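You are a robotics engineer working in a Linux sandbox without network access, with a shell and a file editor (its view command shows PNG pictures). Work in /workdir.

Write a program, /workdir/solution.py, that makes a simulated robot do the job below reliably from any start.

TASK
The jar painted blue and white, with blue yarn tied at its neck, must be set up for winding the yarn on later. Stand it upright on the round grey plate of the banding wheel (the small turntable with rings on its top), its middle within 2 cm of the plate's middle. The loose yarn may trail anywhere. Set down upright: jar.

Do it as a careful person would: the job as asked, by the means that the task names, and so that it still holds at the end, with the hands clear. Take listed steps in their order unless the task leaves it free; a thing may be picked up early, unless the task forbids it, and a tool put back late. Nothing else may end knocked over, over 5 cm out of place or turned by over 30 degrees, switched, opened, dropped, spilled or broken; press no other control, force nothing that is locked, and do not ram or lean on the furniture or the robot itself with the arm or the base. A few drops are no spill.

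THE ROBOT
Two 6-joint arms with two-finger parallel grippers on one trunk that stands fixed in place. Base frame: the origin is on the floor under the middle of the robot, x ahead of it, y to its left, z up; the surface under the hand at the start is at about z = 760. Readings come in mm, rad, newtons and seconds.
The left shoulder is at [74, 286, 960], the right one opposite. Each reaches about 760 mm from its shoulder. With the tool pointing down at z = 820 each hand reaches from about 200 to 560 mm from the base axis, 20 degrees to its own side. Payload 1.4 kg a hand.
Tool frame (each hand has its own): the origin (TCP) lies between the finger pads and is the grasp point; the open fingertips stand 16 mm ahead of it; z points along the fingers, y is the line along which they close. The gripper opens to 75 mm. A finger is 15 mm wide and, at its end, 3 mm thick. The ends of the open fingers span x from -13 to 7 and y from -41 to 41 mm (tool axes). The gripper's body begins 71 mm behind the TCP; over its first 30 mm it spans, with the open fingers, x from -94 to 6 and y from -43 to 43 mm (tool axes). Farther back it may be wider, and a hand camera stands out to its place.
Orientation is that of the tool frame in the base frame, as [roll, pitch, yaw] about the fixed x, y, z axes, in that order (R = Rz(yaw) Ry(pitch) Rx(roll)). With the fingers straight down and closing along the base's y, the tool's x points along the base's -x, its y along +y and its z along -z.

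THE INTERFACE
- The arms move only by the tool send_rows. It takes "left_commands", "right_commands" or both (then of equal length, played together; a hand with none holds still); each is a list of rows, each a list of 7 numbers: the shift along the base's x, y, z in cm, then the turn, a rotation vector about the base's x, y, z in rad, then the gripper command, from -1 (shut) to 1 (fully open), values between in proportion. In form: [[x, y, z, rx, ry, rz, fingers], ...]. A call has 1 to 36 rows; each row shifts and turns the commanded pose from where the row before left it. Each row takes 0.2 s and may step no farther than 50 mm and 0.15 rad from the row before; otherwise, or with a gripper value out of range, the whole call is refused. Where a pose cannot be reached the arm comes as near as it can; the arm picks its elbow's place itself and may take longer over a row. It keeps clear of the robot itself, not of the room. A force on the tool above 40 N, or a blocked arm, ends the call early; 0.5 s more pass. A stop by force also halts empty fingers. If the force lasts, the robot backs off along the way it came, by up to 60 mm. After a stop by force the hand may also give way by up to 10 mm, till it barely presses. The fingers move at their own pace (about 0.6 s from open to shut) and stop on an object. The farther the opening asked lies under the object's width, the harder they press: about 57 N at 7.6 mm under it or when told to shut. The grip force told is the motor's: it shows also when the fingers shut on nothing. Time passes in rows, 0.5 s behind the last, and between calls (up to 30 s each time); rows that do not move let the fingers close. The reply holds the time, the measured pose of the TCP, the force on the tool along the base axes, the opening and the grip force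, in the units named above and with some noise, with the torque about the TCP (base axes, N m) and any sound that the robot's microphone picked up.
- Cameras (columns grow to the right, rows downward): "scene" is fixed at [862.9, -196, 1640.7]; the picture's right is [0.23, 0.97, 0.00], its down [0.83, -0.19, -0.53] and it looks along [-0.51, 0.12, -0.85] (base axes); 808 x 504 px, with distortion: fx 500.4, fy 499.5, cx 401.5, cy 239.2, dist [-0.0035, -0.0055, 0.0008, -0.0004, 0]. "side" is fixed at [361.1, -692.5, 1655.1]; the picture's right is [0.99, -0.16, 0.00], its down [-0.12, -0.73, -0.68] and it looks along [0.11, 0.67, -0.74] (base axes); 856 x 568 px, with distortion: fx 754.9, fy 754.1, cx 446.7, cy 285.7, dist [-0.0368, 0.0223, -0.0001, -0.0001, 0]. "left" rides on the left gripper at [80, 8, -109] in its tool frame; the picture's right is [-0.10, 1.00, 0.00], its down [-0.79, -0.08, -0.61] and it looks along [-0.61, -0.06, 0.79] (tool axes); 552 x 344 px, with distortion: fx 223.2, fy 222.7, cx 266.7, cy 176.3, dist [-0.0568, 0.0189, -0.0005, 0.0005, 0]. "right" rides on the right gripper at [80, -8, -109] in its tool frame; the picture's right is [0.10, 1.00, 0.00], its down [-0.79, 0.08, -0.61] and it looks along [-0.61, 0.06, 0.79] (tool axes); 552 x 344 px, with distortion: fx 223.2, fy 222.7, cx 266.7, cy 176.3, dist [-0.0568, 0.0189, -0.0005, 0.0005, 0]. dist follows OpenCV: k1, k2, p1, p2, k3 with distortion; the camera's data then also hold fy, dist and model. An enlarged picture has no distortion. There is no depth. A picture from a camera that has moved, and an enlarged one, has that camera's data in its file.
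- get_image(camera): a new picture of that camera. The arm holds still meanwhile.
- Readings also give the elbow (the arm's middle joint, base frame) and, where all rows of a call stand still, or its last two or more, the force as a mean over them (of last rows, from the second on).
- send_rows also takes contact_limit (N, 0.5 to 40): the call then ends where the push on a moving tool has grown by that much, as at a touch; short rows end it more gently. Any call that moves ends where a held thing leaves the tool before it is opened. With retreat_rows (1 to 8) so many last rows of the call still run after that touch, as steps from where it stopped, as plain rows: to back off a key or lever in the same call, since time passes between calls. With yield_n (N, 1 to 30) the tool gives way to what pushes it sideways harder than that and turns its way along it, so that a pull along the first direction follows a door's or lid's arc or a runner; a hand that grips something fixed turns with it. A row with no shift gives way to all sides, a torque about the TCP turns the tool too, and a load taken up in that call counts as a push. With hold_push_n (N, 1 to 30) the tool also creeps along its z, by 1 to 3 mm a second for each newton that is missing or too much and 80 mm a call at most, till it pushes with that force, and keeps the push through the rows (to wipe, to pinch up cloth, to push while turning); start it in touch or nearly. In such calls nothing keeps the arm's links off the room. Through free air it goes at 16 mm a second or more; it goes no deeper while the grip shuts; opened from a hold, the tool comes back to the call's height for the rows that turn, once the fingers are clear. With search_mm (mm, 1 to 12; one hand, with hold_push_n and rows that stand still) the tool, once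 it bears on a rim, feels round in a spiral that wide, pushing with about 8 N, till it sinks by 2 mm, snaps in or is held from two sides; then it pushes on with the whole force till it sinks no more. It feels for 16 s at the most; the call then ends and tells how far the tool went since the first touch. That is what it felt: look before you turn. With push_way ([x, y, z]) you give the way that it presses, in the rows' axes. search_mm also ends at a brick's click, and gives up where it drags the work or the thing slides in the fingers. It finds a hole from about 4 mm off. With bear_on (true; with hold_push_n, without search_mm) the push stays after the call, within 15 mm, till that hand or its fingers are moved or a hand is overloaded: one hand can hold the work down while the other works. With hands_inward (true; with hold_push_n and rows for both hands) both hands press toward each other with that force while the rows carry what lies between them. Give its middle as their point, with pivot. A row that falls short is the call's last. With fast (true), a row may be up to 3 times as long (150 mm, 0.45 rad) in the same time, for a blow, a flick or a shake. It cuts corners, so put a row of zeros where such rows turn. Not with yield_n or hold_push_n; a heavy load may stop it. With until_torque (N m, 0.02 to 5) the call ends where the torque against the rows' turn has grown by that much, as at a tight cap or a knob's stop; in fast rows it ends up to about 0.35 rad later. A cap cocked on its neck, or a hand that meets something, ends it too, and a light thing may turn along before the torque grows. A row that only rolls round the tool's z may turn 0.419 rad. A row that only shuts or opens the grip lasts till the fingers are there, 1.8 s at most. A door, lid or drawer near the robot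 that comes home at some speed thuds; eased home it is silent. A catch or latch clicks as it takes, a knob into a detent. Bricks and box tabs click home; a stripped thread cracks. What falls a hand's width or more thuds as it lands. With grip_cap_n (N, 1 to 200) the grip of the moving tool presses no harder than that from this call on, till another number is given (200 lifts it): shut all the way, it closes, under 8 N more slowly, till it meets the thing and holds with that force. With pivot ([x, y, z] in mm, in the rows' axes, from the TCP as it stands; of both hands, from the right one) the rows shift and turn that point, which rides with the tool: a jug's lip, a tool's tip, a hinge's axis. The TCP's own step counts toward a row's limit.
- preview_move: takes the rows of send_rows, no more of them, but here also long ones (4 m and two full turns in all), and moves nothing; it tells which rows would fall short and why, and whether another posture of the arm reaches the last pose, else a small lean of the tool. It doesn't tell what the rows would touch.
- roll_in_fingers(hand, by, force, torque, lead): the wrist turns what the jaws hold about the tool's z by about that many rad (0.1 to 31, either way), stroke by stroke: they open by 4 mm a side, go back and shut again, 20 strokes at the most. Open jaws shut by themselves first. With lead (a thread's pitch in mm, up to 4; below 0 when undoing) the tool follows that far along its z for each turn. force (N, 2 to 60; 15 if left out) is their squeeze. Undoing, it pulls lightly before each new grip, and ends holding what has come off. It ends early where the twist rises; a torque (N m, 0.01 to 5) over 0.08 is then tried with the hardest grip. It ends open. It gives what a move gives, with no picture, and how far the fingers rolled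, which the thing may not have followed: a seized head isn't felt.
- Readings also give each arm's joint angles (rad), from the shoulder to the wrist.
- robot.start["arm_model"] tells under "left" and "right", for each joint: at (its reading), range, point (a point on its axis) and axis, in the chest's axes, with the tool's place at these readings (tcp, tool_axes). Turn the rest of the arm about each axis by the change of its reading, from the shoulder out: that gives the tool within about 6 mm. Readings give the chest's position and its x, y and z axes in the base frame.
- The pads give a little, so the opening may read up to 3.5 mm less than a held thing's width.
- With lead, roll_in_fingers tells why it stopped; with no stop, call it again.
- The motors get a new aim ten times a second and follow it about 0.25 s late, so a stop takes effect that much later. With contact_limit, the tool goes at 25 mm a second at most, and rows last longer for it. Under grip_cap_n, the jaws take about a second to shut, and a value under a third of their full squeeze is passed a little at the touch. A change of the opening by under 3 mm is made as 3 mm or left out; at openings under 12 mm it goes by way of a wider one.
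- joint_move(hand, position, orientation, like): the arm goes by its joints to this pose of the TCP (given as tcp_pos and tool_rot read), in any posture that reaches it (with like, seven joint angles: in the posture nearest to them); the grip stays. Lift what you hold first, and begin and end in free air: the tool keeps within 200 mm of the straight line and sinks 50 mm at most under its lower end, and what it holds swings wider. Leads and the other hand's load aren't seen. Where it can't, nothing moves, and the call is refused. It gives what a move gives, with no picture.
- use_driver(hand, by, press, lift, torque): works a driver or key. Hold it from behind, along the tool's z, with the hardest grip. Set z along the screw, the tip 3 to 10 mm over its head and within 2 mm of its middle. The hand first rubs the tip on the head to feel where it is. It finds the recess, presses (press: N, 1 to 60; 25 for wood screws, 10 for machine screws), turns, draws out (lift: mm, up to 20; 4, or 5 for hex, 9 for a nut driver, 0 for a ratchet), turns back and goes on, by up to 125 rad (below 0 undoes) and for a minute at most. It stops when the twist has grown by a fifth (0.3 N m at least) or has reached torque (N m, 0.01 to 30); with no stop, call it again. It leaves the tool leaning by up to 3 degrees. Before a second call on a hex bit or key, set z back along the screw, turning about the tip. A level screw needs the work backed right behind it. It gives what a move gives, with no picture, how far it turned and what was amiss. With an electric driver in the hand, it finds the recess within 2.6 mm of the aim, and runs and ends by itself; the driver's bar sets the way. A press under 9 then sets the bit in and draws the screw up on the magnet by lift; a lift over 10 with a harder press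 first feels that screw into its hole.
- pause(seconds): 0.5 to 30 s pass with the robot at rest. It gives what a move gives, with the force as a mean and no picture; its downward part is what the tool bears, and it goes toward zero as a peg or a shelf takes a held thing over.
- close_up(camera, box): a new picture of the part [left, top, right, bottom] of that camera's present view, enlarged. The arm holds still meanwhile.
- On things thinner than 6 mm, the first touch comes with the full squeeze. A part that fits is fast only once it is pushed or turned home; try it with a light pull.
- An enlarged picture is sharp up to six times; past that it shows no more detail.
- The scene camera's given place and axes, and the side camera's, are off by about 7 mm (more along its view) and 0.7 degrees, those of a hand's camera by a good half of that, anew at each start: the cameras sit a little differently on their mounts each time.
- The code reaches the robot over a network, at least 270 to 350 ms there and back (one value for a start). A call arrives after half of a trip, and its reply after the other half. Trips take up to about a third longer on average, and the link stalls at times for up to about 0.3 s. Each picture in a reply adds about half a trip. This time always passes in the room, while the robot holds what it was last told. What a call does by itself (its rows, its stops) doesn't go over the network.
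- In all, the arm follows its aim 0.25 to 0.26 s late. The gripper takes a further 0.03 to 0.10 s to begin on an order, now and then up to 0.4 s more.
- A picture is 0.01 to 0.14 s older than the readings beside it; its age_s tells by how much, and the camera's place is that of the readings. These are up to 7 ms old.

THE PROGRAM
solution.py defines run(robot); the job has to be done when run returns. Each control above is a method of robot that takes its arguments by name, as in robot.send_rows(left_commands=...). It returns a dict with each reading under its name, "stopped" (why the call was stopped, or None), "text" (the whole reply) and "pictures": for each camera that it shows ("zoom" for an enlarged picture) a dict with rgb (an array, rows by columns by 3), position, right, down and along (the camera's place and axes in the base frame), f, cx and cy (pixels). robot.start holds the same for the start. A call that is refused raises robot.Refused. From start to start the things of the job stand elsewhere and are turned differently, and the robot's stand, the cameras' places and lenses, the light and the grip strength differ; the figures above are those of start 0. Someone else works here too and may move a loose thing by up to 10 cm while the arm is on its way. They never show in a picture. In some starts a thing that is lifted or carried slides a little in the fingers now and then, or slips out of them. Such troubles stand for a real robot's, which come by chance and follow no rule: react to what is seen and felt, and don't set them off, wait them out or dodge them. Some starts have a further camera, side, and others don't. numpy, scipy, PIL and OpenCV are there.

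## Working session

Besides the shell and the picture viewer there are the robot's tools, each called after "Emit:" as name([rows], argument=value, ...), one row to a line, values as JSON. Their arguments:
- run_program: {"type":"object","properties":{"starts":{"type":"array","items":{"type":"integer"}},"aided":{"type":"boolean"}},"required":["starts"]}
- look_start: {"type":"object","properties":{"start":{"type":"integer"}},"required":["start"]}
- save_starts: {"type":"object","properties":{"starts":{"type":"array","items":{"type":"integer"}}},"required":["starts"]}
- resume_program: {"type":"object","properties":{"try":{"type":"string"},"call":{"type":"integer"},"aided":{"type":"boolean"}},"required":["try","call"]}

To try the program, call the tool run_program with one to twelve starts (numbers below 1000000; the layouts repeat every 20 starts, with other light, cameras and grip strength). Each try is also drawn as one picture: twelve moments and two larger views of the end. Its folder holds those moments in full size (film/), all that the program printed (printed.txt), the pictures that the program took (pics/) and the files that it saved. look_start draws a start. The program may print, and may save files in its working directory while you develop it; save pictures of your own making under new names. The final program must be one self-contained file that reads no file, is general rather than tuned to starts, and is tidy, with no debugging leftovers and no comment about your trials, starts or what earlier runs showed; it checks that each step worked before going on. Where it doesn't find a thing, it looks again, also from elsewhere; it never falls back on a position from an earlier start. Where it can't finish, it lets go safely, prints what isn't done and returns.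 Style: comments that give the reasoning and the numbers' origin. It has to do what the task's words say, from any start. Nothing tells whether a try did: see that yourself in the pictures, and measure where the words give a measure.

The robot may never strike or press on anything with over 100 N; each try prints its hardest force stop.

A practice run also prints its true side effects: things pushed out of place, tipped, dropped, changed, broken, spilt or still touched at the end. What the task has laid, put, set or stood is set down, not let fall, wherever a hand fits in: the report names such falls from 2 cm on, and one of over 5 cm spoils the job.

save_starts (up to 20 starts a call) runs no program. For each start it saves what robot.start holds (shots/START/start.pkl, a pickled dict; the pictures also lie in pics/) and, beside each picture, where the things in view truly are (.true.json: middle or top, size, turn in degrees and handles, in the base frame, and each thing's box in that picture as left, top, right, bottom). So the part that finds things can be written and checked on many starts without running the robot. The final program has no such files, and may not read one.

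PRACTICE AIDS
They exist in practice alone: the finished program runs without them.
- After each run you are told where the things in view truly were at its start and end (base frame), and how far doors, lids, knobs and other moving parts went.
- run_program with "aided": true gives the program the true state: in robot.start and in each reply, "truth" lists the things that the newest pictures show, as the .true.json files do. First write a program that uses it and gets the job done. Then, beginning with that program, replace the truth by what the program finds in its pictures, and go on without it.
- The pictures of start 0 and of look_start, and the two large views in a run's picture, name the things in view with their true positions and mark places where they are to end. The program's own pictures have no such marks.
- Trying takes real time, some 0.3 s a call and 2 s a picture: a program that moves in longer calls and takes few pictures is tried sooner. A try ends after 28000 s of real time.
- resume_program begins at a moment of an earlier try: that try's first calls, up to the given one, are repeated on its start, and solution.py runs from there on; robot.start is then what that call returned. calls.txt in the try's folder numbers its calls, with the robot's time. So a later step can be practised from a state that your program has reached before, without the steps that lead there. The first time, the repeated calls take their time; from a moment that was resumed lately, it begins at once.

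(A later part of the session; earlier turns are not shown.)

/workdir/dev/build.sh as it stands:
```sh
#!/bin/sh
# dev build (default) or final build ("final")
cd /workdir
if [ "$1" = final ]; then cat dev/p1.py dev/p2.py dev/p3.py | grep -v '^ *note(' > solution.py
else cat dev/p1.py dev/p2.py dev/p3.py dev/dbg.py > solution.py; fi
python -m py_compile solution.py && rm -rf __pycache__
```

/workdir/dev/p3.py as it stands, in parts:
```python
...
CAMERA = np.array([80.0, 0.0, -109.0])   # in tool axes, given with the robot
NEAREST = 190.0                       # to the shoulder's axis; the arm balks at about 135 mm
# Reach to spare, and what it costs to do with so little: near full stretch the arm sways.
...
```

Emit:
run_program(starts=[271821,39763,845184,684930,81157,13066,48804,21891,150016,34,45], aided=true)

```text
start 271821: the program ran to its end; ended at 257 s after 151 calls; force stops 0; side effects: none; picture: runs/043_start271821/film.png
truly, at the start (base frame, mm): leaf-patterned jar middle [763.0, -89.0, 827.0], turned 55.0 degrees; banding wheel top [516.0, 191.0, 820.0], turned -135.0 degrees; banding wheel head middle [516.0, 191.0, 814.0], turned to -0.0 degrees (shut 0.0, open 360.0); banding wheel middle [516.0, 191.0, 781.0], turned -135.0 degrees; pearl flower middle [323.0, -320.0, 762.0], turned -84.0 degrees; wooden heart middle [247.0, -339.0, 762.0], turned -135.0 degrees; pearl flower middle [310.0, -333.0, 762.0], turned -67.0 degrees; backing card middle [350.0, -322.0, 760.0], turned -135.0 degrees; pearl flower middle [325.0, -347.0, 762.0], turned 18.0 degrees; pearl flower middle [339.0, -361.0, 762.0], turned 103.0 degrees; wooden star middle [214.0, -379.0, 762.0], turned -110.0 degrees; wooden heart middle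 [176.0, -410.0, 762.0], turned -85.0 degrees; glitter foam strip middle [431.0, -382.0, 761.0], turned -138.0 degrees; glitter foam strip middle [390.0, -418.0, 761.0], turned -132.0 degrees; glue gun switch middle [326.0, -508.0, 854.0], slid to 0.0 (shut 0.0, open 13.0); wooden star middle [145.0, -450.0, 762.0], turned -60.0 degrees
truly, at the end (base frame, mm): leaf-patterned jar middle [515.0, 195.0, 888.0], turned 45.0 degrees; banding wheel top [516.0, 191.0, 820.0], turned -134.0 degrees; glue gun switch middle [326.0, -508.0, 854.0], slid to 0.0 (shut 0.0, open 13.0); hot-melt rod in the glue gun middle [355.0, -558.0, 856.0], slid to 0.0 (shut 0.0, open 46.0); glue gun middle [323.0, -504.0, 808.0], turned 120.0 degrees; glue gun trigger middle [328.0, -511.0, 793.0], turned to -0.0 degrees (shut 0.0, open 22.0); wooden heart middle [176.0, -410.0, 762.0], turned -85.0 degrees; wooden star middle [214.0, -379.0, 762.0], turned -110.0 degrees; wooden star middle [145.0, -450.0, 762.0], turned -60.0 degrees; wooden heart middle [247.0, -339.0, 762.0], turned -135.0 degrees; pearl flower middle [339.0, -361.0, 762.0], turned 103.0 degrees; pearl flower middle [325.0, -347.0, 762.0], turned 18.0 degrees; pearl flower middle [310.0, -333.0, 762.0], turned -67.0 degrees; glitter foam strip middle [390.0, -418.0, 761.0], turned -132.0 degrees; pearl flower middle [323.0, -320.0, 762.0], turned -84.0 degrees; hair dryer middle [170.0, -647.0, 793.0], turned 43.0 degrees
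truly, parts that move: banding wheel head turns from 0 (shut) to 360 (open) degrees: -0 at the start, -0.5 to 0.6 on the way, 0.6 at the end; glue gun switch slides from 0 (shut) to 13 (open) mm: 0 at the start, 0 to 0 on the way, 0 at the end; leaf punch lever turns from 0 (shut) to 14 (open) degrees: -0 at the start, -0 to -0 on the way, -0 at the end; white tea light button slides from 0 (shut) to 2 (open) mm: -0 at the start, -0 to -0 on the way, -0 at the end; pink tea light button slides from 0 (shut) to 2 (open) mm: -0 at the start, -0 to -0 on the way, -0 at the end; yellow tea light button slides from 0 (shut) to 2 (open) mm: -0 at the start, -0 to -0 on the way, -0 at the end; hot-melt rod in the glue gun slides from 0 (shut) to 46 (open) mm: 0 at the start, 0 to 0 on the way, 0 at the end; glue gun trigger turns from 0 (shut) to 22 (open) degrees: -0 at the start, -0 to -0 on the way, -0 at the end
Done: the jar stands 5 mm from the plate's middle.

start 39763: the program ran to its end; ended at 358 s after 218 calls; force stops 0; side effects: none; picture: runs/043_start39763/film.png
truly, at the start (base frame, mm): leaf-patterned jar middle [693.0, 160.0, 827.0], turned -78.0 degrees; banding wheel top [516.0, -120.0, 820.0], turned -45.0 degrees; banding wheel head middle [516.0, -120.0, 814.0], turned to -0.0 degrees (shut 0.0, open 360.0); square glass jar middle [262.0, 467.0, 822.0], turned -45.0 degrees; banding wheel middle [516.0, -120.0, 781.0], turned -45.0 degrees; length of yarn middle [560.0, 252.0, 767.0]
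truly, at the end (base frame, mm): leaf-patterned jar middle [511.0, -124.0, 888.0], turned -40.0 degrees; banding wheel top [516.0, -120.0, 820.0], turned -50.0 degrees; square glass jar middle [262.0, 467.0, 822.0], turned -45.0 degrees; paint brush middle [216.0, 564.0, 765.0], turned 43.0 degrees; rinsing glass middle [378.0, 583.0, 815.0], turned -45.0 degrees; paint brush middle [192.0, 597.0, 765.0], turned 45.0 degrees; paint brush middle [166.0, 631.0, 765.0], turned 47.0 degrees; square glass jar middle [523.0, 559.0, 822.0], turned -45.0 degrees; old label middle [549.0, 533.0, 809.0], turned 45.0 degrees; blue paint pot lid middle [608.0, 460.0, 818.0], turned -35.0 degrees; blue paint pot middle [608.0, 460.0, 790.0], turned -35.0 degrees
truly, parts that move: banding wheel head turns from 0 (shut) to 360 (open) degrees: -0 at the start, -4.6 to 5.4 on the way, -4.6 at the end; white tea light button slides from 0 (shut) to 2 (open) mm: -0 at the start, -0 to -0 on the way, -0 at the end; pink tea light button slides from 0 (shut) to 2 (open) mm: -0 at the start, -0 to -0 on the way, -0 at the end; yellow tea light button slides from 0 (shut) to 2 (open) mm: -0 at the start, -0 to -0 on the way, -0 at the end
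Setback: the jar has slid in the fingers.
Done: the jar stands 5 mm from the plate's middle.

start 845184: the program ran to its end; ended at 262 s after 149 calls; force stops 0; side effects: none; picture: runs/043_start845184/film.png
truly, at the start (base frame, mm): leaf-patterned jar middle [709.0, -54.0, 827.0], turned -89.0 degrees; banding wheel top [445.0, 50.0, 820.0], turned -135.0 degrees; banding wheel head middle [445.0, 50.0, 814.0], turned to -0.0 degrees (shut 0.0, open 360.0); banding wheel middle [445.0, 50.0, 781.0], turned -135.0 degrees; length of yarn middle [554.0, -130.0, 768.0]; pearl flower middle [291.0, -424.0, 762.0], turned -135.0 degrees; pearl flower middle [278.0, -436.0, 762.0], turned -118.0 degrees; pearl flower middle [305.0, -438.0, 762.0], turned -50.0 degrees; pearl flower middle [265.0, -449.0, 762.0], turned -101.0 degrees; pearl flower middle [292.0, -450.0, 762.0], turned -33.0 degrees; pearl flower middle [319.0, -452.0, 762.0], turned 35.0 degrees; pearl flower middle [253.0, -462.0, 762.0], turned -84.0 degrees; pearl flower middle [279.0, -463.0, 762.0], turned -16.0 degrees; backing card middle [279.0, -463.0, 760.0], turned -135.0 degrees; pearl flower middle [306.0, -465.0, 762.0], turned 52.0 degrees; pearl flower middle [240.0, -474.0, 762.0], turned -67.0 degrees
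truly, at the end (base frame, mm): leaf-patterned jar middle [447.0, 53.0, 887.0], turned -139.0 degrees; glue gun switch middle [255.0, -650.0, 854.0], slid to 0.0 (shut 0.0, open 13.0); pearl flower middle [240.0, -474.0, 762.0], turned -67.0 degrees; pearl flower middle [253.0, -462.0, 762.0], turned -84.0 degrees; pearl flower middle [254.0, -489.0, 762.0], turned 18.0 degrees; pearl flower middle [267.0, -476.0, 762.0], turned 1.0 degrees; pearl flower middle [265.0, -449.0, 762.0], turned -101.0 degrees; pearl flower middle [279.0, -463.0, 762.0], turned -16.0 degrees; pearl flower middle [268.0, -503.0, 762.0], turned 103.0 degrees; pearl flower middle [278.0, -436.0, 762.0], turned -118.0 degrees; backing card middle [279.0, -463.0, 760.0], turned -135.0 degrees; pearl flower middle [291.0, -424.0, 762.0], turned -135.0 degrees; wooden heart middle [176.0, -480.0, 762.0], turned -135.0 degrees; glue gun middle [253.0, -645.0, 808.0], turned 120.0 degrees; wooden star middle [144.0, -521.0, 762.0], turned -110.0 degrees; glitter foam strip middle [319.0, -559.0, 761.0], turned -132.0 degrees
truly, parts that move: banding wheel head turns from 0 (shut) to 360 (open) degrees: -0 at the start, -0.4 to 1.5 on the way, 1.5 at the end; white tea light button slides from 0 (shut) to 2 (open) mm: -0 at the start, -0 to -0 on the way, -0 at the end; glue gun switch slides from 0 (shut) to 13 (open) mm: 0 at the start, 0 to 0 on the way, 0 at the end; glue gun trigger turns from 0 (shut) to 22 (open) degrees: -0 at the start, -0 to -0 on the way, -0 at the end; leaf punch lever turns from 0 (shut) to 14 (open) degrees: -0 at the start, -0 to -0 on the way, -0 at the end; yellow tea light button slides from 0 (shut) to 2 (open) mm: -0 at the start, -0 to -0 on the way, -0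 at the end
Done: the jar stands 3 mm from the plate's middle.

start 684930: the program ran to its end; ended at 256 s after 151 calls; force stops 0; side effects: none; picture: runs/043_start684930/film.png
truly, at the start (base frame, mm): leaf-patterned jar middle [714.0, -106.0, 827.0], turned -88.0 degrees; banding wheel top [445.0, 50.0, 820.0], turned -135.0 degrees; banding wheel head middle [445.0, 50.0, 814.0], turned to -0.0 degrees (shut 0.0, open 360.0); banding wheel middle [445.0, 50.0, 781.0], turned -135.0 degrees; pearl flower middle [291.0, -424.0, 762.0], turned -135.0 degrees; pearl flower middle [278.0, -436.0, 762.0], turned -118.0 degrees; pearl flower middle [305.0, -438.0, 762.0], turned -50.0 degrees; length of yarn middle [550.0, -144.0, 768.0]; pearl flower middle [265.0, -449.0, 762.0], turned -101.0 degrees; pearl flower middle [292.0, -450.0, 762.0], turned -33.0 degrees; pearl flower middle [319.0, -452.0, 762.0], turned 35.0 degrees; pearl flower middle [279.0, -463.0, 762.0], turned -16.0 degrees; pearl flower middle [253.0, -462.0, 762.0], turned -84.0 degrees; backing card middle [279.0, -463.0, 760.0], turned -135.0 degrees; pearl flower middle [306.0, -465.0, 762.0], turned 52.0 degrees; pearl flower middle [267.0, -476.0, 762.0], turned 1.0 degrees
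truly, at the end (base frame, mm): leaf-patterned jar middle [447.0, 51.0, 888.0], turned -136.0 degrees; banding wheel top [445.0, 50.0, 820.0], turned -133.0 degrees; glue gun switch middle [255.0, -650.0, 854.0], slid to 0.0 (shut 0.0, open 13.0); pearl flower middle [253.0, -462.0, 762.0], turned -84.0 degrees; pearl flower middle [240.0, -474.0, 762.0], turned -67.0 degrees; pearl flower middle [267.0, -476.0, 762.0], turned 1.0 degrees; pearl flower middle [265.0, -449.0, 762.0], turned -101.0 degrees; pearl flower middle [254.0, -489.0, 762.0], turned 18.0 degrees; pearl flower middle [279.0, -463.0, 762.0], turned -16.0 degrees; pearl flower middle [281.0, -490.0, 762.0], turned 86.0 degrees; pearl flower middle [278.0, -436.0, 762.0], turned -118.0 degrees; pearl flower middle [268.0, -503.0, 762.0], turned 103.0 degrees; backing card middle [279.0, -463.0, 760.0], turned -135.0 degrees; pearl flower middle [292.0, -450.0, 762.0], turned -33.0 degrees; pearl flower middle [294.0, -477.0, 762.0], turned 69.0 degrees; pearl flower middle [306.0, -465.0, 762.0], turned 52.0 degrees
truly, parts that move: banding wheel head turns from 0 (shut) to 360 (open) degrees: -0 at the start, -0 to 4.6 on the way, 2.3 at the end; white tea light button slides from 0 (shut) to 2 (open) mm: -0 at the start, -0 to -0 on the way, -0 at the end; yellow tea light button slides from 0 (shut) to 2 (open) mm: -0 at the start, -0 to -0 on the way, -0 at the end; pink tea light button slides from 0 (shut) to 2 (open) mm: -0 at the start, -0 to -0 on the way, -0 at the end; glue gun switch slides from 0 (shut) to 13 (open) mm: 0 at the start, 0 to 0 on the way, 0 at the end
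Done: the jar stands 2 mm from the plate's middle.

start 81157: the program ran to its end; ended at 231 s after 145 calls; force stops 0; side effects: none; picture: runs/043_start81157/film.png
truly, at the start (base frame, mm): leaf-patterned jar middle [622.0, -119.0, 827.0], turned 149.0 degrees; banding wheel top [410.0, 14.0, 820.0], turned -135.0 degrees; banding wheel head middle [410.0, 14.0, 814.0], turned to -0.0 degrees (shut 0.0, open 360.0); banding wheel middle [410.0, 14.0, 781.0], turned -135.0 degrees; pearl flower middle [255.0, -459.0, 762.0], turned -135.0 degrees; pearl flower middle [269.0, -473.0, 762.0], turned -50.0 degrees; pearl flower middle [284.0, -487.0, 762.0], turned 35.0 degrees; pearl flower middle [257.0, -486.0, 762.0], turned -33.0 degrees; pearl flower middle [230.0, -484.0, 762.0], turned -101.0 degrees; pearl flower middle [271.0, -500.0, 762.0], turned 52.0 degrees; pearl flower middle [244.0, -498.0, 762.0], turned -16.0 degrees; backing card middle [244.0, -498.0, 760.0], turned -135.0 degrees; pearl flower middle [258.0, -513.0, 762.0], turned 69.0 degrees; pearl flower middle [231.0, -511.0, 762.0], turned 1.0 degrees; spare foam leaf middle [352.0, -519.0, 761.0], turned 15.0 degrees; pearl flower middle [245.0, -525.0, 762.0], turned 86.0 degrees
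truly, at the end (base frame, mm): leaf-patterned jar middle [409.0, 17.0, 888.0], turned -138.0 degrees; banding wheel top [410.0, 14.0, 820.0], turned -131.0 degrees; pearl flower middle [243.0, -472.0, 762.0], turned -118.0 degrees; pearl flower middle [257.0, -486.0, 762.0], turned -33.0 degrees; pearl flower middle [255.0, -459.0, 762.0], turned -135.0 degrees; pearl flower middle [230.0, -484.0, 762.0], turned -101.0 degrees; pearl flower middle [269.0, -473.0, 762.0], turned -50.0 degrees; pearl flower middle [244.0, -498.0, 762.0], turned -16.0 degrees; pearl flower middle [217.0, -497.0, 762.0], turned -84.0 degrees; pearl flower middle [271.0, -500.0, 762.0], turned 52.0 degrees; pearl flower middle [231.0, -511.0, 762.0], turned 1.0 degrees; backing card middle [244.0, -498.0, 760.0], turned -135.0 degrees; pearl flower middle [284.0, -487.0, 762.0], turned 35.0 degrees; pearl flower middle [258.0, -513.0, 762.0], turned 69.0 degrees; pearl flower middle [245.0, -525.0, 762.0], turned 86.0 degrees; pearl flower middle [204.0, -510.0, 762.0], turned -67.0 degrees
truly, parts that move: banding wheel head turns from 0 (shut) to 360 (open) degrees: -0 at the start, -0 to 4.6 on the way, 3.8 at the end; white tea light button slides from 0 (shut) to 2 (open) mm: -0 at the start, -0 to -0 on the way, -0 at the end; yellow tea light button slides from 0 (shut) to 2 (open) mm: -0 at the start, -0 to -0 on the way, -0 at the end; pink tea light button slides from 0 (shut) to 2 (open) mm: -0 at the start, -0 to -0 on the way, -0 at the end; glue gun switch slides from 0 (shut) to 13 (open) mm: 0 at the start, 0 to 0 on the way, 0 at the end
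Setback: the right arm stopped: stopped in row 24 (right hand): the held thing left the tool; the commanded pose is now the measured one.
Done: the jar stands 1 mm from the plate's middle.

start 13066: the program ran to its end; ended at 256 s after 156 calls; force stops 0; side effects: none; picture: runs/043_start13066/film.png
truly, at the start (base frame, mm): leaf-patterned jar middle [672.0, 13.0, 827.0], turned 16.0 degrees; banding wheel top [481.0, 85.0, 820.0], turned -135.0 degrees; banding wheel head middle [481.0, 85.0, 814.0], turned to -0.0 degrees (shut 0.0, open 360.0); banding wheel middle [481.0, 85.0, 781.0], turned -135.0 degrees; length of yarn middle [572.0, -56.0, 768.0]; pearl flower middle [326.0, -388.0, 762.0], turned -135.0 degrees; pearl flower middle [313.0, -401.0, 762.0], turned -118.0 degrees; pearl flower middle [340.0, -402.0, 762.0], turned -50.0 degrees; pearl flower middle [301.0, -414.0, 762.0], turned -101.0 degrees; pearl flower middle [327.0, -415.0, 762.0], turned -33.0 degrees; pearl flower middle [288.0, -426.0, 762.0], turned -84.0 degrees; pearl flower middle [354.0, -416.0, 762.0], turned 35.0 degrees; pearl flower middle [315.0, -428.0, 762.0], turned -16.0 degrees; backing card middle [315.0, -428.0, 760.0], turned -135.0 degrees; pearl flower middle [342.0, -429.0, 762.0], turned 52.0 degrees; pearl flower middle [275.0, -439.0, 762.0], turned -67.0 degrees
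truly, at the end (base frame, mm): leaf-patterned jar middle [484.0, 88.0, 888.0], turned 38.0 degrees; banding wheel top [481.0, 85.0, 820.0], turned -133.0 degrees; glue gun switch middle [291.0, -614.0, 854.0], slid to 0.0 (shut 0.0, open 13.0); glue gun middle [288.0, -610.0, 808.0], turned 120.0 degrees; hot-melt rod in the glue gun middle [319.0, -664.0, 856.0], slid to 0.0 (shut 0.0, open 46.0); wooden heart middle [212.0, -445.0, 762.0], turned -135.0 degrees; pearl flower middle [275.0, -439.0, 762.0], turned -67.0 degrees; pearl flower middle [289.0, -453.0, 762.0], turned 18.0 degrees; pearl flower middle [303.0, -467.0, 762.0], turned 103.0 degrees; pearl flower middle [288.0, -426.0, 762.0], turned -84.0 degrees; wooden star middle [179.0, -485.0, 762.0], turned -110.0 degrees; pearl flower middle [302.0, -440.0, 762.0], turned 1.0 degrees; pearl flower middle [316.0, -455.0, 762.0], turned 86.0 degrees; pearl flower middle [301.0, -414.0, 762.0], turned -101.0 degrees; pearl flower middle [315.0, -428.0, 762.0], turned -16.0 degrees; pearl flower middle [329.0, -442.0, 762.0], turned 69.0 degrees
truly, parts that move: banding wheel head turns from 0 (shut) to 360 (open) degrees: -0 at the start, -0 to 3.4 on the way, 1.5 at the end; white tea light button slides from 0 (shut) to 2 (open) mm: -0 at the start, -0 to -0 on the way, -0 at the end; glue gun switch slides from 0 (shut) to 13 (open) mm: 0 at the start, 0 to 0 on the way, 0 at the end; hot-melt rod in the glue gun slides from 0 (shut) to 46 (open) mm: 0 at the start, 0 to 0 on the way, 0 at the end
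Setback: the jar has slid in the fingers.
Done: the jar stands 4 mm from the plate's middle.

start 48804: the program ran to its end; ended at 250 s after 151 calls; force stops 0; side effects: none; picture: runs/043_start48804/film.png
truly, at the start (base frame, mm): leaf-patterned jar middle [709.0, -54.0, 827.0], turned -89.0 degrees; banding wheel top [445.0, 50.0, 820.0], turned -135.0 degrees; glue gun switch middle [255.0, -650.0, 854.0], slid to 0.0 (shut 0.0, open 13.0); pearl flower middle [253.0, -462.0, 762.0], turned -84.0 degrees; pearl flower middle [265.0, -449.0, 762.0], turned -101.0 degrees; pearl flower middle [267.0, -476.0, 762.0], turned 1.0 degrees; pearl flower middle [279.0, -463.0, 762.0], turned -16.0 degrees; pearl flower middle [240.0, -474.0, 762.0], turned -67.0 degrees; pearl flower middle [254.0, -489.0, 762.0], turned 18.0 degrees; pearl flower middle [278.0, -436.0, 762.0], turned -118.0 degrees; pearl flower middle [281.0, -490.0, 762.0], turned 86.0 degrees; backing card middle [279.0, -463.0, 760.0], turned -135.0 degrees; pearl flower middle [268.0, -503.0, 762.0], turned 103.0 degrees; wooden heart middle [176.0, -480.0, 762.0], turned -135.0 degrees; glitter foam strip middle [319.0, -559.0, 761.0], turned -132.0 degrees; glitter foam strip middle [361.0, -523.0, 761.0], turned -138.0 degrees
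truly, at the end (base frame, mm): leaf-patterned jar middle [446.0, 53.0, 888.0], turned -140.0 degrees; banding wheel top [445.0, 50.0, 820.0], turned -135.0 degrees; glue gun switch middle [255.0, -650.0, 854.0], slid to 0.0 (shut 0.0, open 13.0); pearl flower middle [240.0, -474.0, 762.0], turned -67.0 degrees; pearl flower middle [253.0, -462.0, 762.0], turned -84.0 degrees; pearl flower middle [267.0, -476.0, 762.0], turned 1.0 degrees; pearl flower middle [265.0, -449.0, 762.0], turned -101.0 degrees; pearl flower middle [279.0, -463.0, 762.0], turned -16.0 degrees; backing card middle [279.0, -463.0, 760.0], turned -135.0 degrees; pearl flower middle [291.0, -424.0, 762.0], turned -135.0 degrees; wooden heart middle [176.0, -480.0, 762.0], turned -135.0 degrees; glue gun middle [253.0, -645.0, 808.0], turned 120.0 degrees; wooden star middle [144.0, -521.0, 762.0], turned -110.0 degrees; glitter foam strip middle [319.0, -559.0, 761.0], turned -132.0 degrees; hot-melt rod in the glue gun middle [284.0, -699.0, 856.0], slid to 0.0 (shut 0.0, open 46.0); glitter foam strip middle [361.0, -523.0, 761.0], turned -138.0 degrees
truly, parts that move: glue gun switch slides from 0 (shut) to 13 (open) mm: 0 at the start, 0 to 0 on the way, 0 at the end; banding wheel head turns from 0 (shut) to 360 (open) degrees: -0 at the start, -0.1 to 0.2 on the way, 0.2 at the end; white tea light button slides from 0 (shut) to 2 (open) mm: -0 at the start, -0 to -0 on the way, -0 at the end; yellow tea light button slides from 0 (shut) to 2 (open) mm: -0 at the start, -0 to -0 on the way, -0 at the end; pink tea light button slides from 0 (shut) to 2 (open) mm: -0 at the start, -0 to -0 on the way, -0 at the end; hot-melt rod in the glue gun slides from 0 (shut) to 46 (open) mm: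 0 at the start, 0 to 0 on the way, 0 at the end; glue gun trigger turns from 0 (shut) to 22 (open) degrees: -0 at the start, -0 to -0 on the way, -0 at the end; leaf punch lever turns from 0 (shut) to 14 (open) degrees: -0 at the start, -0 to -0 on the way, -0 at the end
Done: the jar stands 2 mm from the plate's middle.

start 21891: the program ran to its end; ended at 150 s after 94 calls; force stops 0; side effects: none; picture: runs/043_start21891/film.png
truly, at the start (base frame, mm): leaf-patterned jar middle [656.0, -58.0, 827.0], turned 42.0 degrees; banding wheel top [410.0, 14.0, 820.0], turned -135.0 degrees; banding wheel head middle [410.0, 14.0, 814.0], turned to -0.0 degrees (shut 0.0, open 360.0); banding wheel middle [410.0, 14.0, 781.0], turned -135.0 degrees; pearl flower middle [269.0, -473.0, 762.0], turned -50.0 degrees; length of yarn middle [641.0, -219.0, 767.0]; pearl flower middle [284.0, -487.0, 762.0], turned 35.0 degrees; pearl flower middle [271.0, -500.0, 762.0], turned 52.0 degrees; backing card middle [244.0, -499.0, 760.0], turned -135.0 degrees
truly, at the end (base frame, mm): leaf-patterned jar middle [410.0, 17.0, 888.0], turned 43.0 degrees; banding wheel top [410.0, 14.0, 820.0], turned -136.0 degrees; pearl flower middle [243.0, -472.0, 762.0], turned -118.0 degrees; pearl flower middle [255.0, -459.0, 762.0], turned -135.0 degrees; pearl flower middle [257.0, -486.0, 762.0], turned -33.0 degrees; pearl flower middle [269.0, -473.0, 762.0], turned -50.0 degrees; pearl flower middle [230.0, -484.0, 762.0], turned -101.0 degrees; pearl flower middle [244.0, -499.0, 762.0], turned -16.0 degrees; pearl flower middle [271.0, -500.0, 762.0], turned 52.0 degrees; pearl flower middle [284.0, -487.0, 762.0], turned 35.0 degrees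; pearl flower middle [217.0, -497.0, 762.0], turned -84.0 degrees; backing card middle [244.0, -499.0, 760.0], turned -135.0 degrees; pearl flower middle [258.0, -513.0, 762.0], turned 69.0 degrees; pearl flower middle [231.0, -511.0, 762.0], turned 1.0 degrees; pearl flower middle [245.0, -525.0, 762.0], turned 86.0 degrees; pearl flower middle [204.0, -510.0, 762.0], turned -67.0 degrees
truly, parts that move: banding wheel head turns from 0 (shut) to 360 (open) degrees: -0 at the start, -1.8 to -0 on the way, -1.3 at the end; white tea light button slides from 0 (shut) to 2 (open) mm: -0 at the start, -0 to -0 on the way, -0 at the end; glue gun switch slides from 0 (shut) to 13 (open) mm: 0 at the start, 0 to 0 on the way, 0 at the end; hot-melt rod in the glue gun slides from 0 (shut) to 46 (open) mm: 0 at the start, 0 to 0 on the way, 0 at the end; glue gun trigger turns from 0 (shut) to 22 (open) degrees: -0 at the start, -0 to -0 on the way, -0 at the end; leaf punch lever turns from 0 (shut) to 14 (open) degrees: -0 at the start, -0 to -0 on the way, -0 at the end
Done: the jar stands 2 mm from the plate's middle.

start 150016: the program ran to its end; ended at 146 s after 90 calls; force stops 0; side effects: none; picture: runs/043_start150016/film.png
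truly, at the start (base frame, mm): leaf-patterned jar middle [583.0, -38.0, 829.0], turned -84.0 degrees; banding wheel top [445.0, 49.0, 820.0], turned -135.0 degrees; banding wheel head middle [445.0, 49.0, 814.0], turned to -0.0 degrees (shut 0.0, open 360.0); banding wheel middle [445.0, 49.0, 781.0], turned -135.0 degrees; length of yarn middle [530.0, -132.0, 768.0]; pearl flower middle [291.0, -424.0, 762.0], turned -135.0 degrees; pearl flower middle [278.0, -436.0, 762.0], turned -118.0 degrees; pearl flower middle [305.0, -438.0, 762.0], turned -50.0 degrees; pearl flower middle [265.0, -449.0, 762.0], turned -101.0 degrees; pearl flower middle [292.0, -450.0, 762.0], turned -33.0 degrees; pearl flower middle [319.0, -452.0, 762.0], turned 35.0 degrees
truly, at the end (base frame, mm): leaf-patterned jar middle [450.0, 46.0, 888.0], turned -34.0 degrees; glue gun switch middle [255.0, -650.0, 854.0], slid to 0.0 (shut 0.0, open 13.0); pearl flower middle [240.0, -474.0, 762.0], turned -67.0 degrees; pearl flower middle [252.0, -462.0, 762.0], turned -84.0 degrees; pearl flower middle [254.0, -489.0, 762.0], turned 18.0 degrees; pearl flower middle [267.0, -476.0, 762.0], turned 1.0 degrees; pearl flower middle [265.0, -449.0, 762.0], turned -101.0 degrees; pearl flower middle [279.0, -463.0, 762.0], turned -16.0 degrees; pearl flower middle [268.0, -503.0, 762.0], turned 103.0 degrees; pearl flower middle [281.0, -490.0, 762.0], turned 86.0 degrees; backing card middle [279.0, -463.0, 760.0], turned -135.0 degrees; pearl flower middle [278.0, -436.0, 762.0], turned -118.0 degrees; pearl flower middle [292.0, -450.0, 762.0], turned -33.0 degrees; wooden heart middle [176.0, -480.0, 762.0], turned -135.0 degrees; glue gun middle [253.0, -645.0, 808.0], turned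 120.0 degrees; wooden star middle [144.0, -521.0, 762.0], turned -110.0 degrees
truly, parts that move: banding wheel head turns from 0 (shut) to 360 (open) degrees: -0 at the start, -0.4 to 0.3 on the way, 0.3 at the end; glue gun switch slides from 0 (shut) to 13 (open) mm: 0 at the start, 0 to 0 on the way, 0 at the end
Done: the jar stands 4 mm from the plate's middle.

start 34: the program ran to its end; ended at 139 s after 94 calls; force stops 0; side effects: none; picture: runs/043_start34/film.png
truly, at the start (base frame, mm): leaf-patterned jar middle [552.0, -58.0, 827.0], turned 162.0 degrees; banding wheel top [410.0, 14.0, 820.0], turned -135.0 degrees; banding wheel head middle [410.0, 14.0, 814.0], turned to -0.0 degrees (shut 0.0, open 360.0); banding wheel middle [410.0, 14.0, 781.0], turned -135.0 degrees; pearl flower middle [255.0, -459.0, 762.0], turned -135.0 degrees; pearl flower middle [269.0, -473.0, 762.0], turned -50.0 degrees; pearl flower middle [243.0, -472.0, 762.0], turned -118.0 degrees; pearl flower middle [284.0, -487.0, 762.0], turned 35.0 degrees; pearl flower middle [257.0, -486.0, 762.0], turned -33.0 degrees; pearl flower middle [230.0, -484.0, 762.0], turned -101.0 degrees; pearl flower middle [271.0, -500.0, 762.0], turned 52.0 degrees; pearl flower middle [244.0, -498.0, 762.0], turned -16.0 degrees; backing card middle [244.0, -498.0, 760.0], turned -135.0 degrees; pearl flower middle [217.0, -497.0, 762.0], turned -84.0 degrees; pearl flower middle [258.0, -513.0, 762.0], turned 69.0 degrees; pearl flower middle [231.0, -511.0, 762.0], turned 1.0 degrees
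truly, at the end (base frame, mm): leaf-patterned jar middle [411.0, 13.0, 888.0], turned 139.0 degrees; pearl flower middle [243.0, -472.0, 762.0], turned -118.0 degrees; pearl flower middle [255.0, -459.0, 762.0], turned -135.0 degrees; pearl flower middle [257.0, -486.0, 762.0], turned -33.0 degrees; pearl flower middle [269.0, -473.0, 762.0], turned -50.0 degrees; pearl flower middle [230.0, -484.0, 762.0], turned -101.0 degrees; pearl flower middle [244.0, -498.0, 762.0], turned -16.0 degrees; pearl flower middle [271.0, -500.0, 762.0], turned 52.0 degrees; pearl flower middle [284.0, -487.0, 762.0], turned 35.0 degrees; pearl flower middle [217.0, -497.0, 762.0], turned -84.0 degrees; backing card middle [244.0, -498.0, 760.0], turned -135.0 degrees; pearl flower middle [258.0, -513.0, 762.0], turned 69.0 degrees; pearl flower middle [231.0, -511.0, 762.0], turned 1.0 degrees; pearl flower middle [245.0, -525.0, 762.0], turned 86.0 degrees; pearl flower middle [204.0, -510.0, 762.0], turned -67.0 degrees; pearl flower middle [219.0, -524.0, 762.0], turned 18.0 degrees
truly, parts that move: banding wheel head turns from 0 (shut) to 360 (open) degrees: -0 at the start, -0 to 1.5 on the way, 1.5 at the end
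Done: the jar stands 2 mm from the plate's middle.

start 45: the program ran to its end; ended at 150 s after 92 calls; force stops 0; side effects: none; picture: runs/043_start45/film.png
truly, at the start (base frame, mm): leaf-patterned jar middle [539.0, -59.0, 827.0], turned 77.0 degrees; banding wheel top [445.0, 50.0, 820.0], turned -135.0 degrees; banding wheel head middle [445.0, 50.0, 814.0], turned to -0.0 degrees (shut 0.0, open 360.0); banding wheel middle [445.0, 50.0, 781.0], turned -135.0 degrees; pearl flower middle [291.0, -424.0, 762.0], turned -135.0 degrees; pearl flower middle [278.0, -436.0, 762.0], turned -118.0 degrees; pearl flower middle [305.0, -438.0, 762.0], turned -50.0 degrees; pearl flower middle [292.0, -450.0, 762.0], turned -33.0 degrees; pearl flower middle [265.0, -449.0, 762.0], turned -101.0 degrees; pearl flower middle [319.0, -452.0, 762.0], turned 35.0 degrees; pearl flower middle [279.0, -463.0, 762.0], turned -16.0 degrees; pearl flower middle [306.0, -465.0, 762.0], turned 52.0 degrees; pearl flower middle [253.0, -462.0, 762.0], turned -84.0 degrees; backing card middle [279.0, -463.0, 760.0], turned -135.0 degrees; length of yarn middle [621.0, -199.0, 767.0]; pearl flower middle [294.0, -477.0, 762.0], turned 69.0 degrees
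truly, at the end (base frame, mm): leaf-patterned jar middle [443.0, 56.0, 887.0], turned 47.0 degrees; banding wheel top [445.0, 50.0, 820.0], turned -138.0 degrees; glue gun switch middle [255.0, -650.0, 854.0], slid to 0.0 (shut 0.0, open 13.0); pearl flower middle [253.0, -462.0, 762.0], turned -84.0 degrees; pearl flower middle [240.0, -474.0, 762.0], turned -67.0 degrees; pearl flower middle [267.0, -476.0, 762.0], turned 1.0 degrees; pearl flower middle [254.0, -489.0, 762.0], turned 18.0 degrees; pearl flower middle [265.0, -449.0, 762.0], turned -101.0 degrees; pearl flower middle [279.0, -463.0, 762.0], turned -16.0 degrees; pearl flower middle [281.0, -490.0, 762.0], turned 86.0 degrees; pearl flower middle [268.0, -503.0, 762.0], turned 103.0 degrees; pearl flower middle [278.0, -436.0, 762.0], turned -118.0 degrees; backing card middle [279.0, -463.0, 760.0], turned -135.0 degrees; pearl flower middle [294.0, -477.0, 762.0], turned 69.0 degrees; pearl flower middle [292.0, -450.0, 762.0], turned -33.0 degrees; pearl flower middle [306.0, -465.0, 762.0], turned 52.0 degrees
truly, parts that move: banding wheel head turns from 0 (shut) to 360 (open) degrees: -0 at the start, -7.2 to -0 on the way, -3.5 at the end; glue gun switch slides from 0 (shut) to 13 (open) mm: 0 at the start, 0 to 0 on the way, 0 at the end
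Done: the jar stands 8 mm from the plate's middle.
```

```bash
cd /workdir; for s in 39763 81157 13066; do echo "== $s"; grep -v " plate \| track \| sink \| approach " runs/043_start$s/trace.txt | grep -B7 -A12 "^Setback" | cut -c1-130; done; echo; grep -h " look " runs/043_*/trace.txt | awk '{print $NF}' | sort -n | uniq -c | head -12 | tr '\n' ';'
```

```text
== 39763
161.8 look [-2.6 -1.1 -2.4] 71.8 
164.2 carry [ 0.7 -0.4 -1. ] 27.0 71.8 T[655.0, 169.0] 785.0 0
164.2 look [-2.9 -1.6 -3. ] 71.8 
171.2 carry [18.   2.9 23.9] 51.9 62.9 T[600.0, 42.0] 759.0 3
171.2 way scene <[634.   54.4 818.4] t[3.9 1.2] s0.35> [-116.5 -181.1    9.2] T[600.0, 42.0] 759.0 3
171.2 way side <[597.4  56.4 814.8] t[-3.7 -0.3] s0.23> [ -77.9 -173.6    8.6] T[600.0, 41.0] 759.0 3
171.2 look [ 3.   0.2 45.4] 62.9 
Setback: the jar has slid in the fingers.
181.2 carry [-6.3 -3.9  4.9] 2.0 62.9 T[596.0, 34.0] 759.0 3
183.1 carry [ 0.9 -4.8  5.5] 1.5 62.9 T[603.0, 33.0] 759.0 2
184.8 carry [ 1.9 -4.4  5.7] 1.2 62.9 T[604.0, 33.0] 759.0 2
186.4 carry [ 3.9 -4.3  5.5] 0.7 62.9 T[606.0, 33.0] 760.0 2
188.1 carry [ 6.5 -3.5  5.8] 0.5 62.9 T[607.0, 34.0] 760.0 2
189.8 carry [ 6.6 -3.5  5.7] 0.2 62.9 T[608.0, 33.0] 760.0 2
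194.4 carry [ -0.9   3.9 -11.6] -5.6 74.7 T[607.0, 35.0] 760.0 0
196.1 carry [ 0.1  3.  -0.7] 5.6 74.7 T[607.0, 35.0] 760.0 0
197.8 carry [-1.2  2.8 -2.9] 14.7 74.7 T[607.0, 35.0] 760.0 0
199.4 carry [ 0.  -0.2 -0.2] 26.5 74.7 T[607.0, 35.0] 760.0 0
201.1 carry [-0.7 -0.8  0.3] 38.8 74.7 T[607.0, 35.0] 760.0 0
202.8 carry [-0.4 -0.5 -1.7] 49.1 74.7 T[607.0, 35.0] 760.0 0
== 81157
 54.8 carry [ -8.8  -0.1 -11.2] 3.1 72.3 T[621.0, -122.0] 760.0 3
 56.4 carry [-2.7  0.3 -6.9] 8.2 72.3 T[625.0, -122.0] 764.0 2
 58.0 carry [ -2.4  -0.8 -11.5] 8.7 72.3 T[626.0, -123.0] 764.0 2
 59.7 carry [-0.2 -2.1 -2.8] 17.9 72.3 T[627.0, -124.0] 774.0 2
 59.7 look [-0.1 -0.6  1. ] 72.3 
 61.6 carry [-1.2 -0.4 -1.9] 26.1 72.3 T[626.0, -125.0] 782.0 2
 61.6 look [ 0.4 -0.5  1.1] 72.3 
Setback: the right arm stopped: stopped in row 24 (right hand): the held thing left the tool; the commanded pose is now the measur
 75.0 carry [-0.7  2.4  4.2] 70.9 16.1 T[581.0, -94.0] 760.0 0
 76.7 carry [-1.   0.1 -4.4] 78.5 16.1 T[581.0, -94.0] 760.0 0
 78.3 carry [-0.2 -1.9 -5.1] 85.4 16.1 T[581.0, -94.0] 760.0 0
 80.0 carry [-0.8 -1.  -5.8] 91.6 16.1 T[581.0, -94.0] 760.0 0
 81.7 carry [ 0.9 -0.8  2.5] 106.2 16.1 T[581.0, -94.0] 760.0 0
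 81.7 look None 16.1 
 97.6 survey <[ 605.9 -103.1  759.3] t[-1.4  0.1] s0.77> <[431.4   5.1 820.5] t[-0.6  0.2] s0.95> <[571.3 -93.6 762.7] t[0.4 0.5] 
 97.6 sided 96.9 
109.9 far <[577.4 -94.2 751.8] t[ 2.3 -1.3] s0.78> [-0.2  0.6 -0.9] 0.9 
109.9 sided -126.3 
109.9 plan right 105.0 50.0 -20.2 None 
136.8 look [-0.5  0.5 -0.3] 71.5 
== 13066
 58.7 carry [ -6.   -1.2 -11.2] 2.9 72.0 T[672.0, 12.0] 760.0 1
 60.4 carry [ -6.4  -3.3 -11.1] 3.8 72.0 T[672.0, 10.0] 760.0 1
 62.1 carry [ -4.9  -4.2 -10.4] 5.4 72.0 T[674.0, 9.0] 761.0 1
 63.8 carry [ 1.6 -1.2 -5.9] 11.5 72.9 T[675.0, 12.0] 760.0 2
 63.8 look [-1.5 -1.8  7.7] 72.9 
 66.6 carry [-1.8 -1.  -6.2] 21.8 71.8 T[674.0, 11.0] 775.0 2
 66.6 look [-1.5  0.8  9.1] 71.8 
Setback: the jar has slid in the fingers.
 70.2 carry [1.4 0.9 4.7] 19.4 71.8 T[675.0, 11.0] 774.0 2
 71.8 carry [-0.1  0.1  1.8] 15.2 71.8 T[673.0, 10.0] 771.0 2
 73.5 carry [1.4 0.5 5.4] 14.6 71.8 T[674.0, 10.0] 770.0 2
 75.2 carry [0.2 0.6 4.8] 13.4 71.8 T[673.0, 10.0] 769.0 2
 76.9 carry [0.2 0.  5.5] 12.9 71.8 T[673.0, 10.0] 769.0 2
 78.6 carry [-1.1 -0.3 -1.7] 5.2 71.8 T[673.0, 9.0] 761.0 2
 80.3 carry [ 1.5 -0.6  4.2] 3.4 71.8 T[675.0, 10.0] 760.0 2
 82.0 carry [2.9 0.9 5.8] 3.2 71.8 T[676.0, 10.0] 760.0 2
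 83.6 carry [4.2 1.3 6.1] 3.3 71.8 T[677.0, 11.0] 760.0 2
 88.1 carry [4.7 2.8 3.2] 19.0 75.0 T[677.0, 12.0] 760.0 0
 89.8 carry [ 0.8  0.1 -2.6] 28.4 75.0 T[677.0, 12.0] 760.0 0
 91.5 carry [2.3 0.4 1.7] 42.1 75.0 T[677.0, 12.0] 760.0 0

      1 16.1;      1 62.9;      2 63.3;      2 63.4;      3 63.6;      1 63.8;      2 67.3;      1 70.0;      3 70.6;      6 71.0;      5 71.1;      3 71.2;
```

```bash
cd /workdir; sed -i "s/# to the shoulder's axis; the arm balks at about 135 mm/# from the shoulder's axis: room for the arm's base and camera/" dev/p3.py; dev/build.sh final; diff dev/final_039.py solution.py; awk 'length>100' solution.py | wc -l; cp solution.py dev/final_044.py; md5sum solution.py; python -c "
for s in [318204,57725,640886,999107,203448,86169,471330,725591,14852,536913,892374,367035]: print(s, s%20, end='; ')"
```

```text
455c455
<         self.grip = 1.0
---
>         self.opening = FULL_OPENING   # as asked; `width` is what the fingers have got to
501c501,502
<         commands = [[*np.divide(row[:3], 10), *row[3:], self.grip] for row in rows]
---
>         fingers = 2 * self.opening / FULL_OPENING - 1
>         commands = [[*np.divide(row[:3], 10), *row[3:], fingers] for row in rows]
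523,524c524,525
<     def set_grip(self, grip):
<         self.grip = grip
---
>     def set_opening(self, opening):
>         self.opening = min(opening, FULL_OPENING)
703a705
> NEAREST = 190.0                       # from the shoulder's axis: room for the arm's base and camera
728,729c730,731
<         """Whether the hand can hold the jar with its foot there, and keep its camera off the
<         wheel; `swing` is its heading against the line from its shoulder."""
---
>         """Whether the hand can hold the jar with its foot there, and keep its camera off the wheel
>         and off the arm's own base; `swing` is its heading against the line from its shoulder."""
734a737
>         clear &= flat_distance(camera, self.arm.base) > NEAREST
909c912
<         return self.hand.grip < 0 and self.hand.width > NECK_GRIP.widths[0] - 4
---
>         return self.hand.opening == 0 and self.hand.width > NECK_GRIP.widths[0] - 4
940c943
<         hand.set_grip(-1.0)
---
>         hand.set_opening(0)
956c959
<         if self.hand.grip < 0 and not self.held:
---
>         if self.hand.opening == 0 and not self.held:
989,991c992,995
<         """Open and rise.  The fingers have only 1 mm to spare on each side, so look whether the
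<         jar has stayed behind."""
<         self.hand.set_grip(1.0)
---
>         """Loosen the fingers, rise, and only then open wide: after a slip their tips may stand in
>         the jar's mouth (53 mm) and would hold it from within.  Round the shoulder they have only
>         1 mm to spare on each side, so look whether the jar has stayed behind."""
>         self.hand.set_opening(self.hand.width + 16)
995a1000
>                 self.hand.set_opening(FULL_OPENING)
0
7208a955fb44a80692ed46116385d2cb  solution.py
318204 4; 57725 5; 640886 6; 999107 7; 203448 8; 86169 9; 471330 10; 725591 11; 14852 12; 536913 13; 892374 14; 367035 15; 
```

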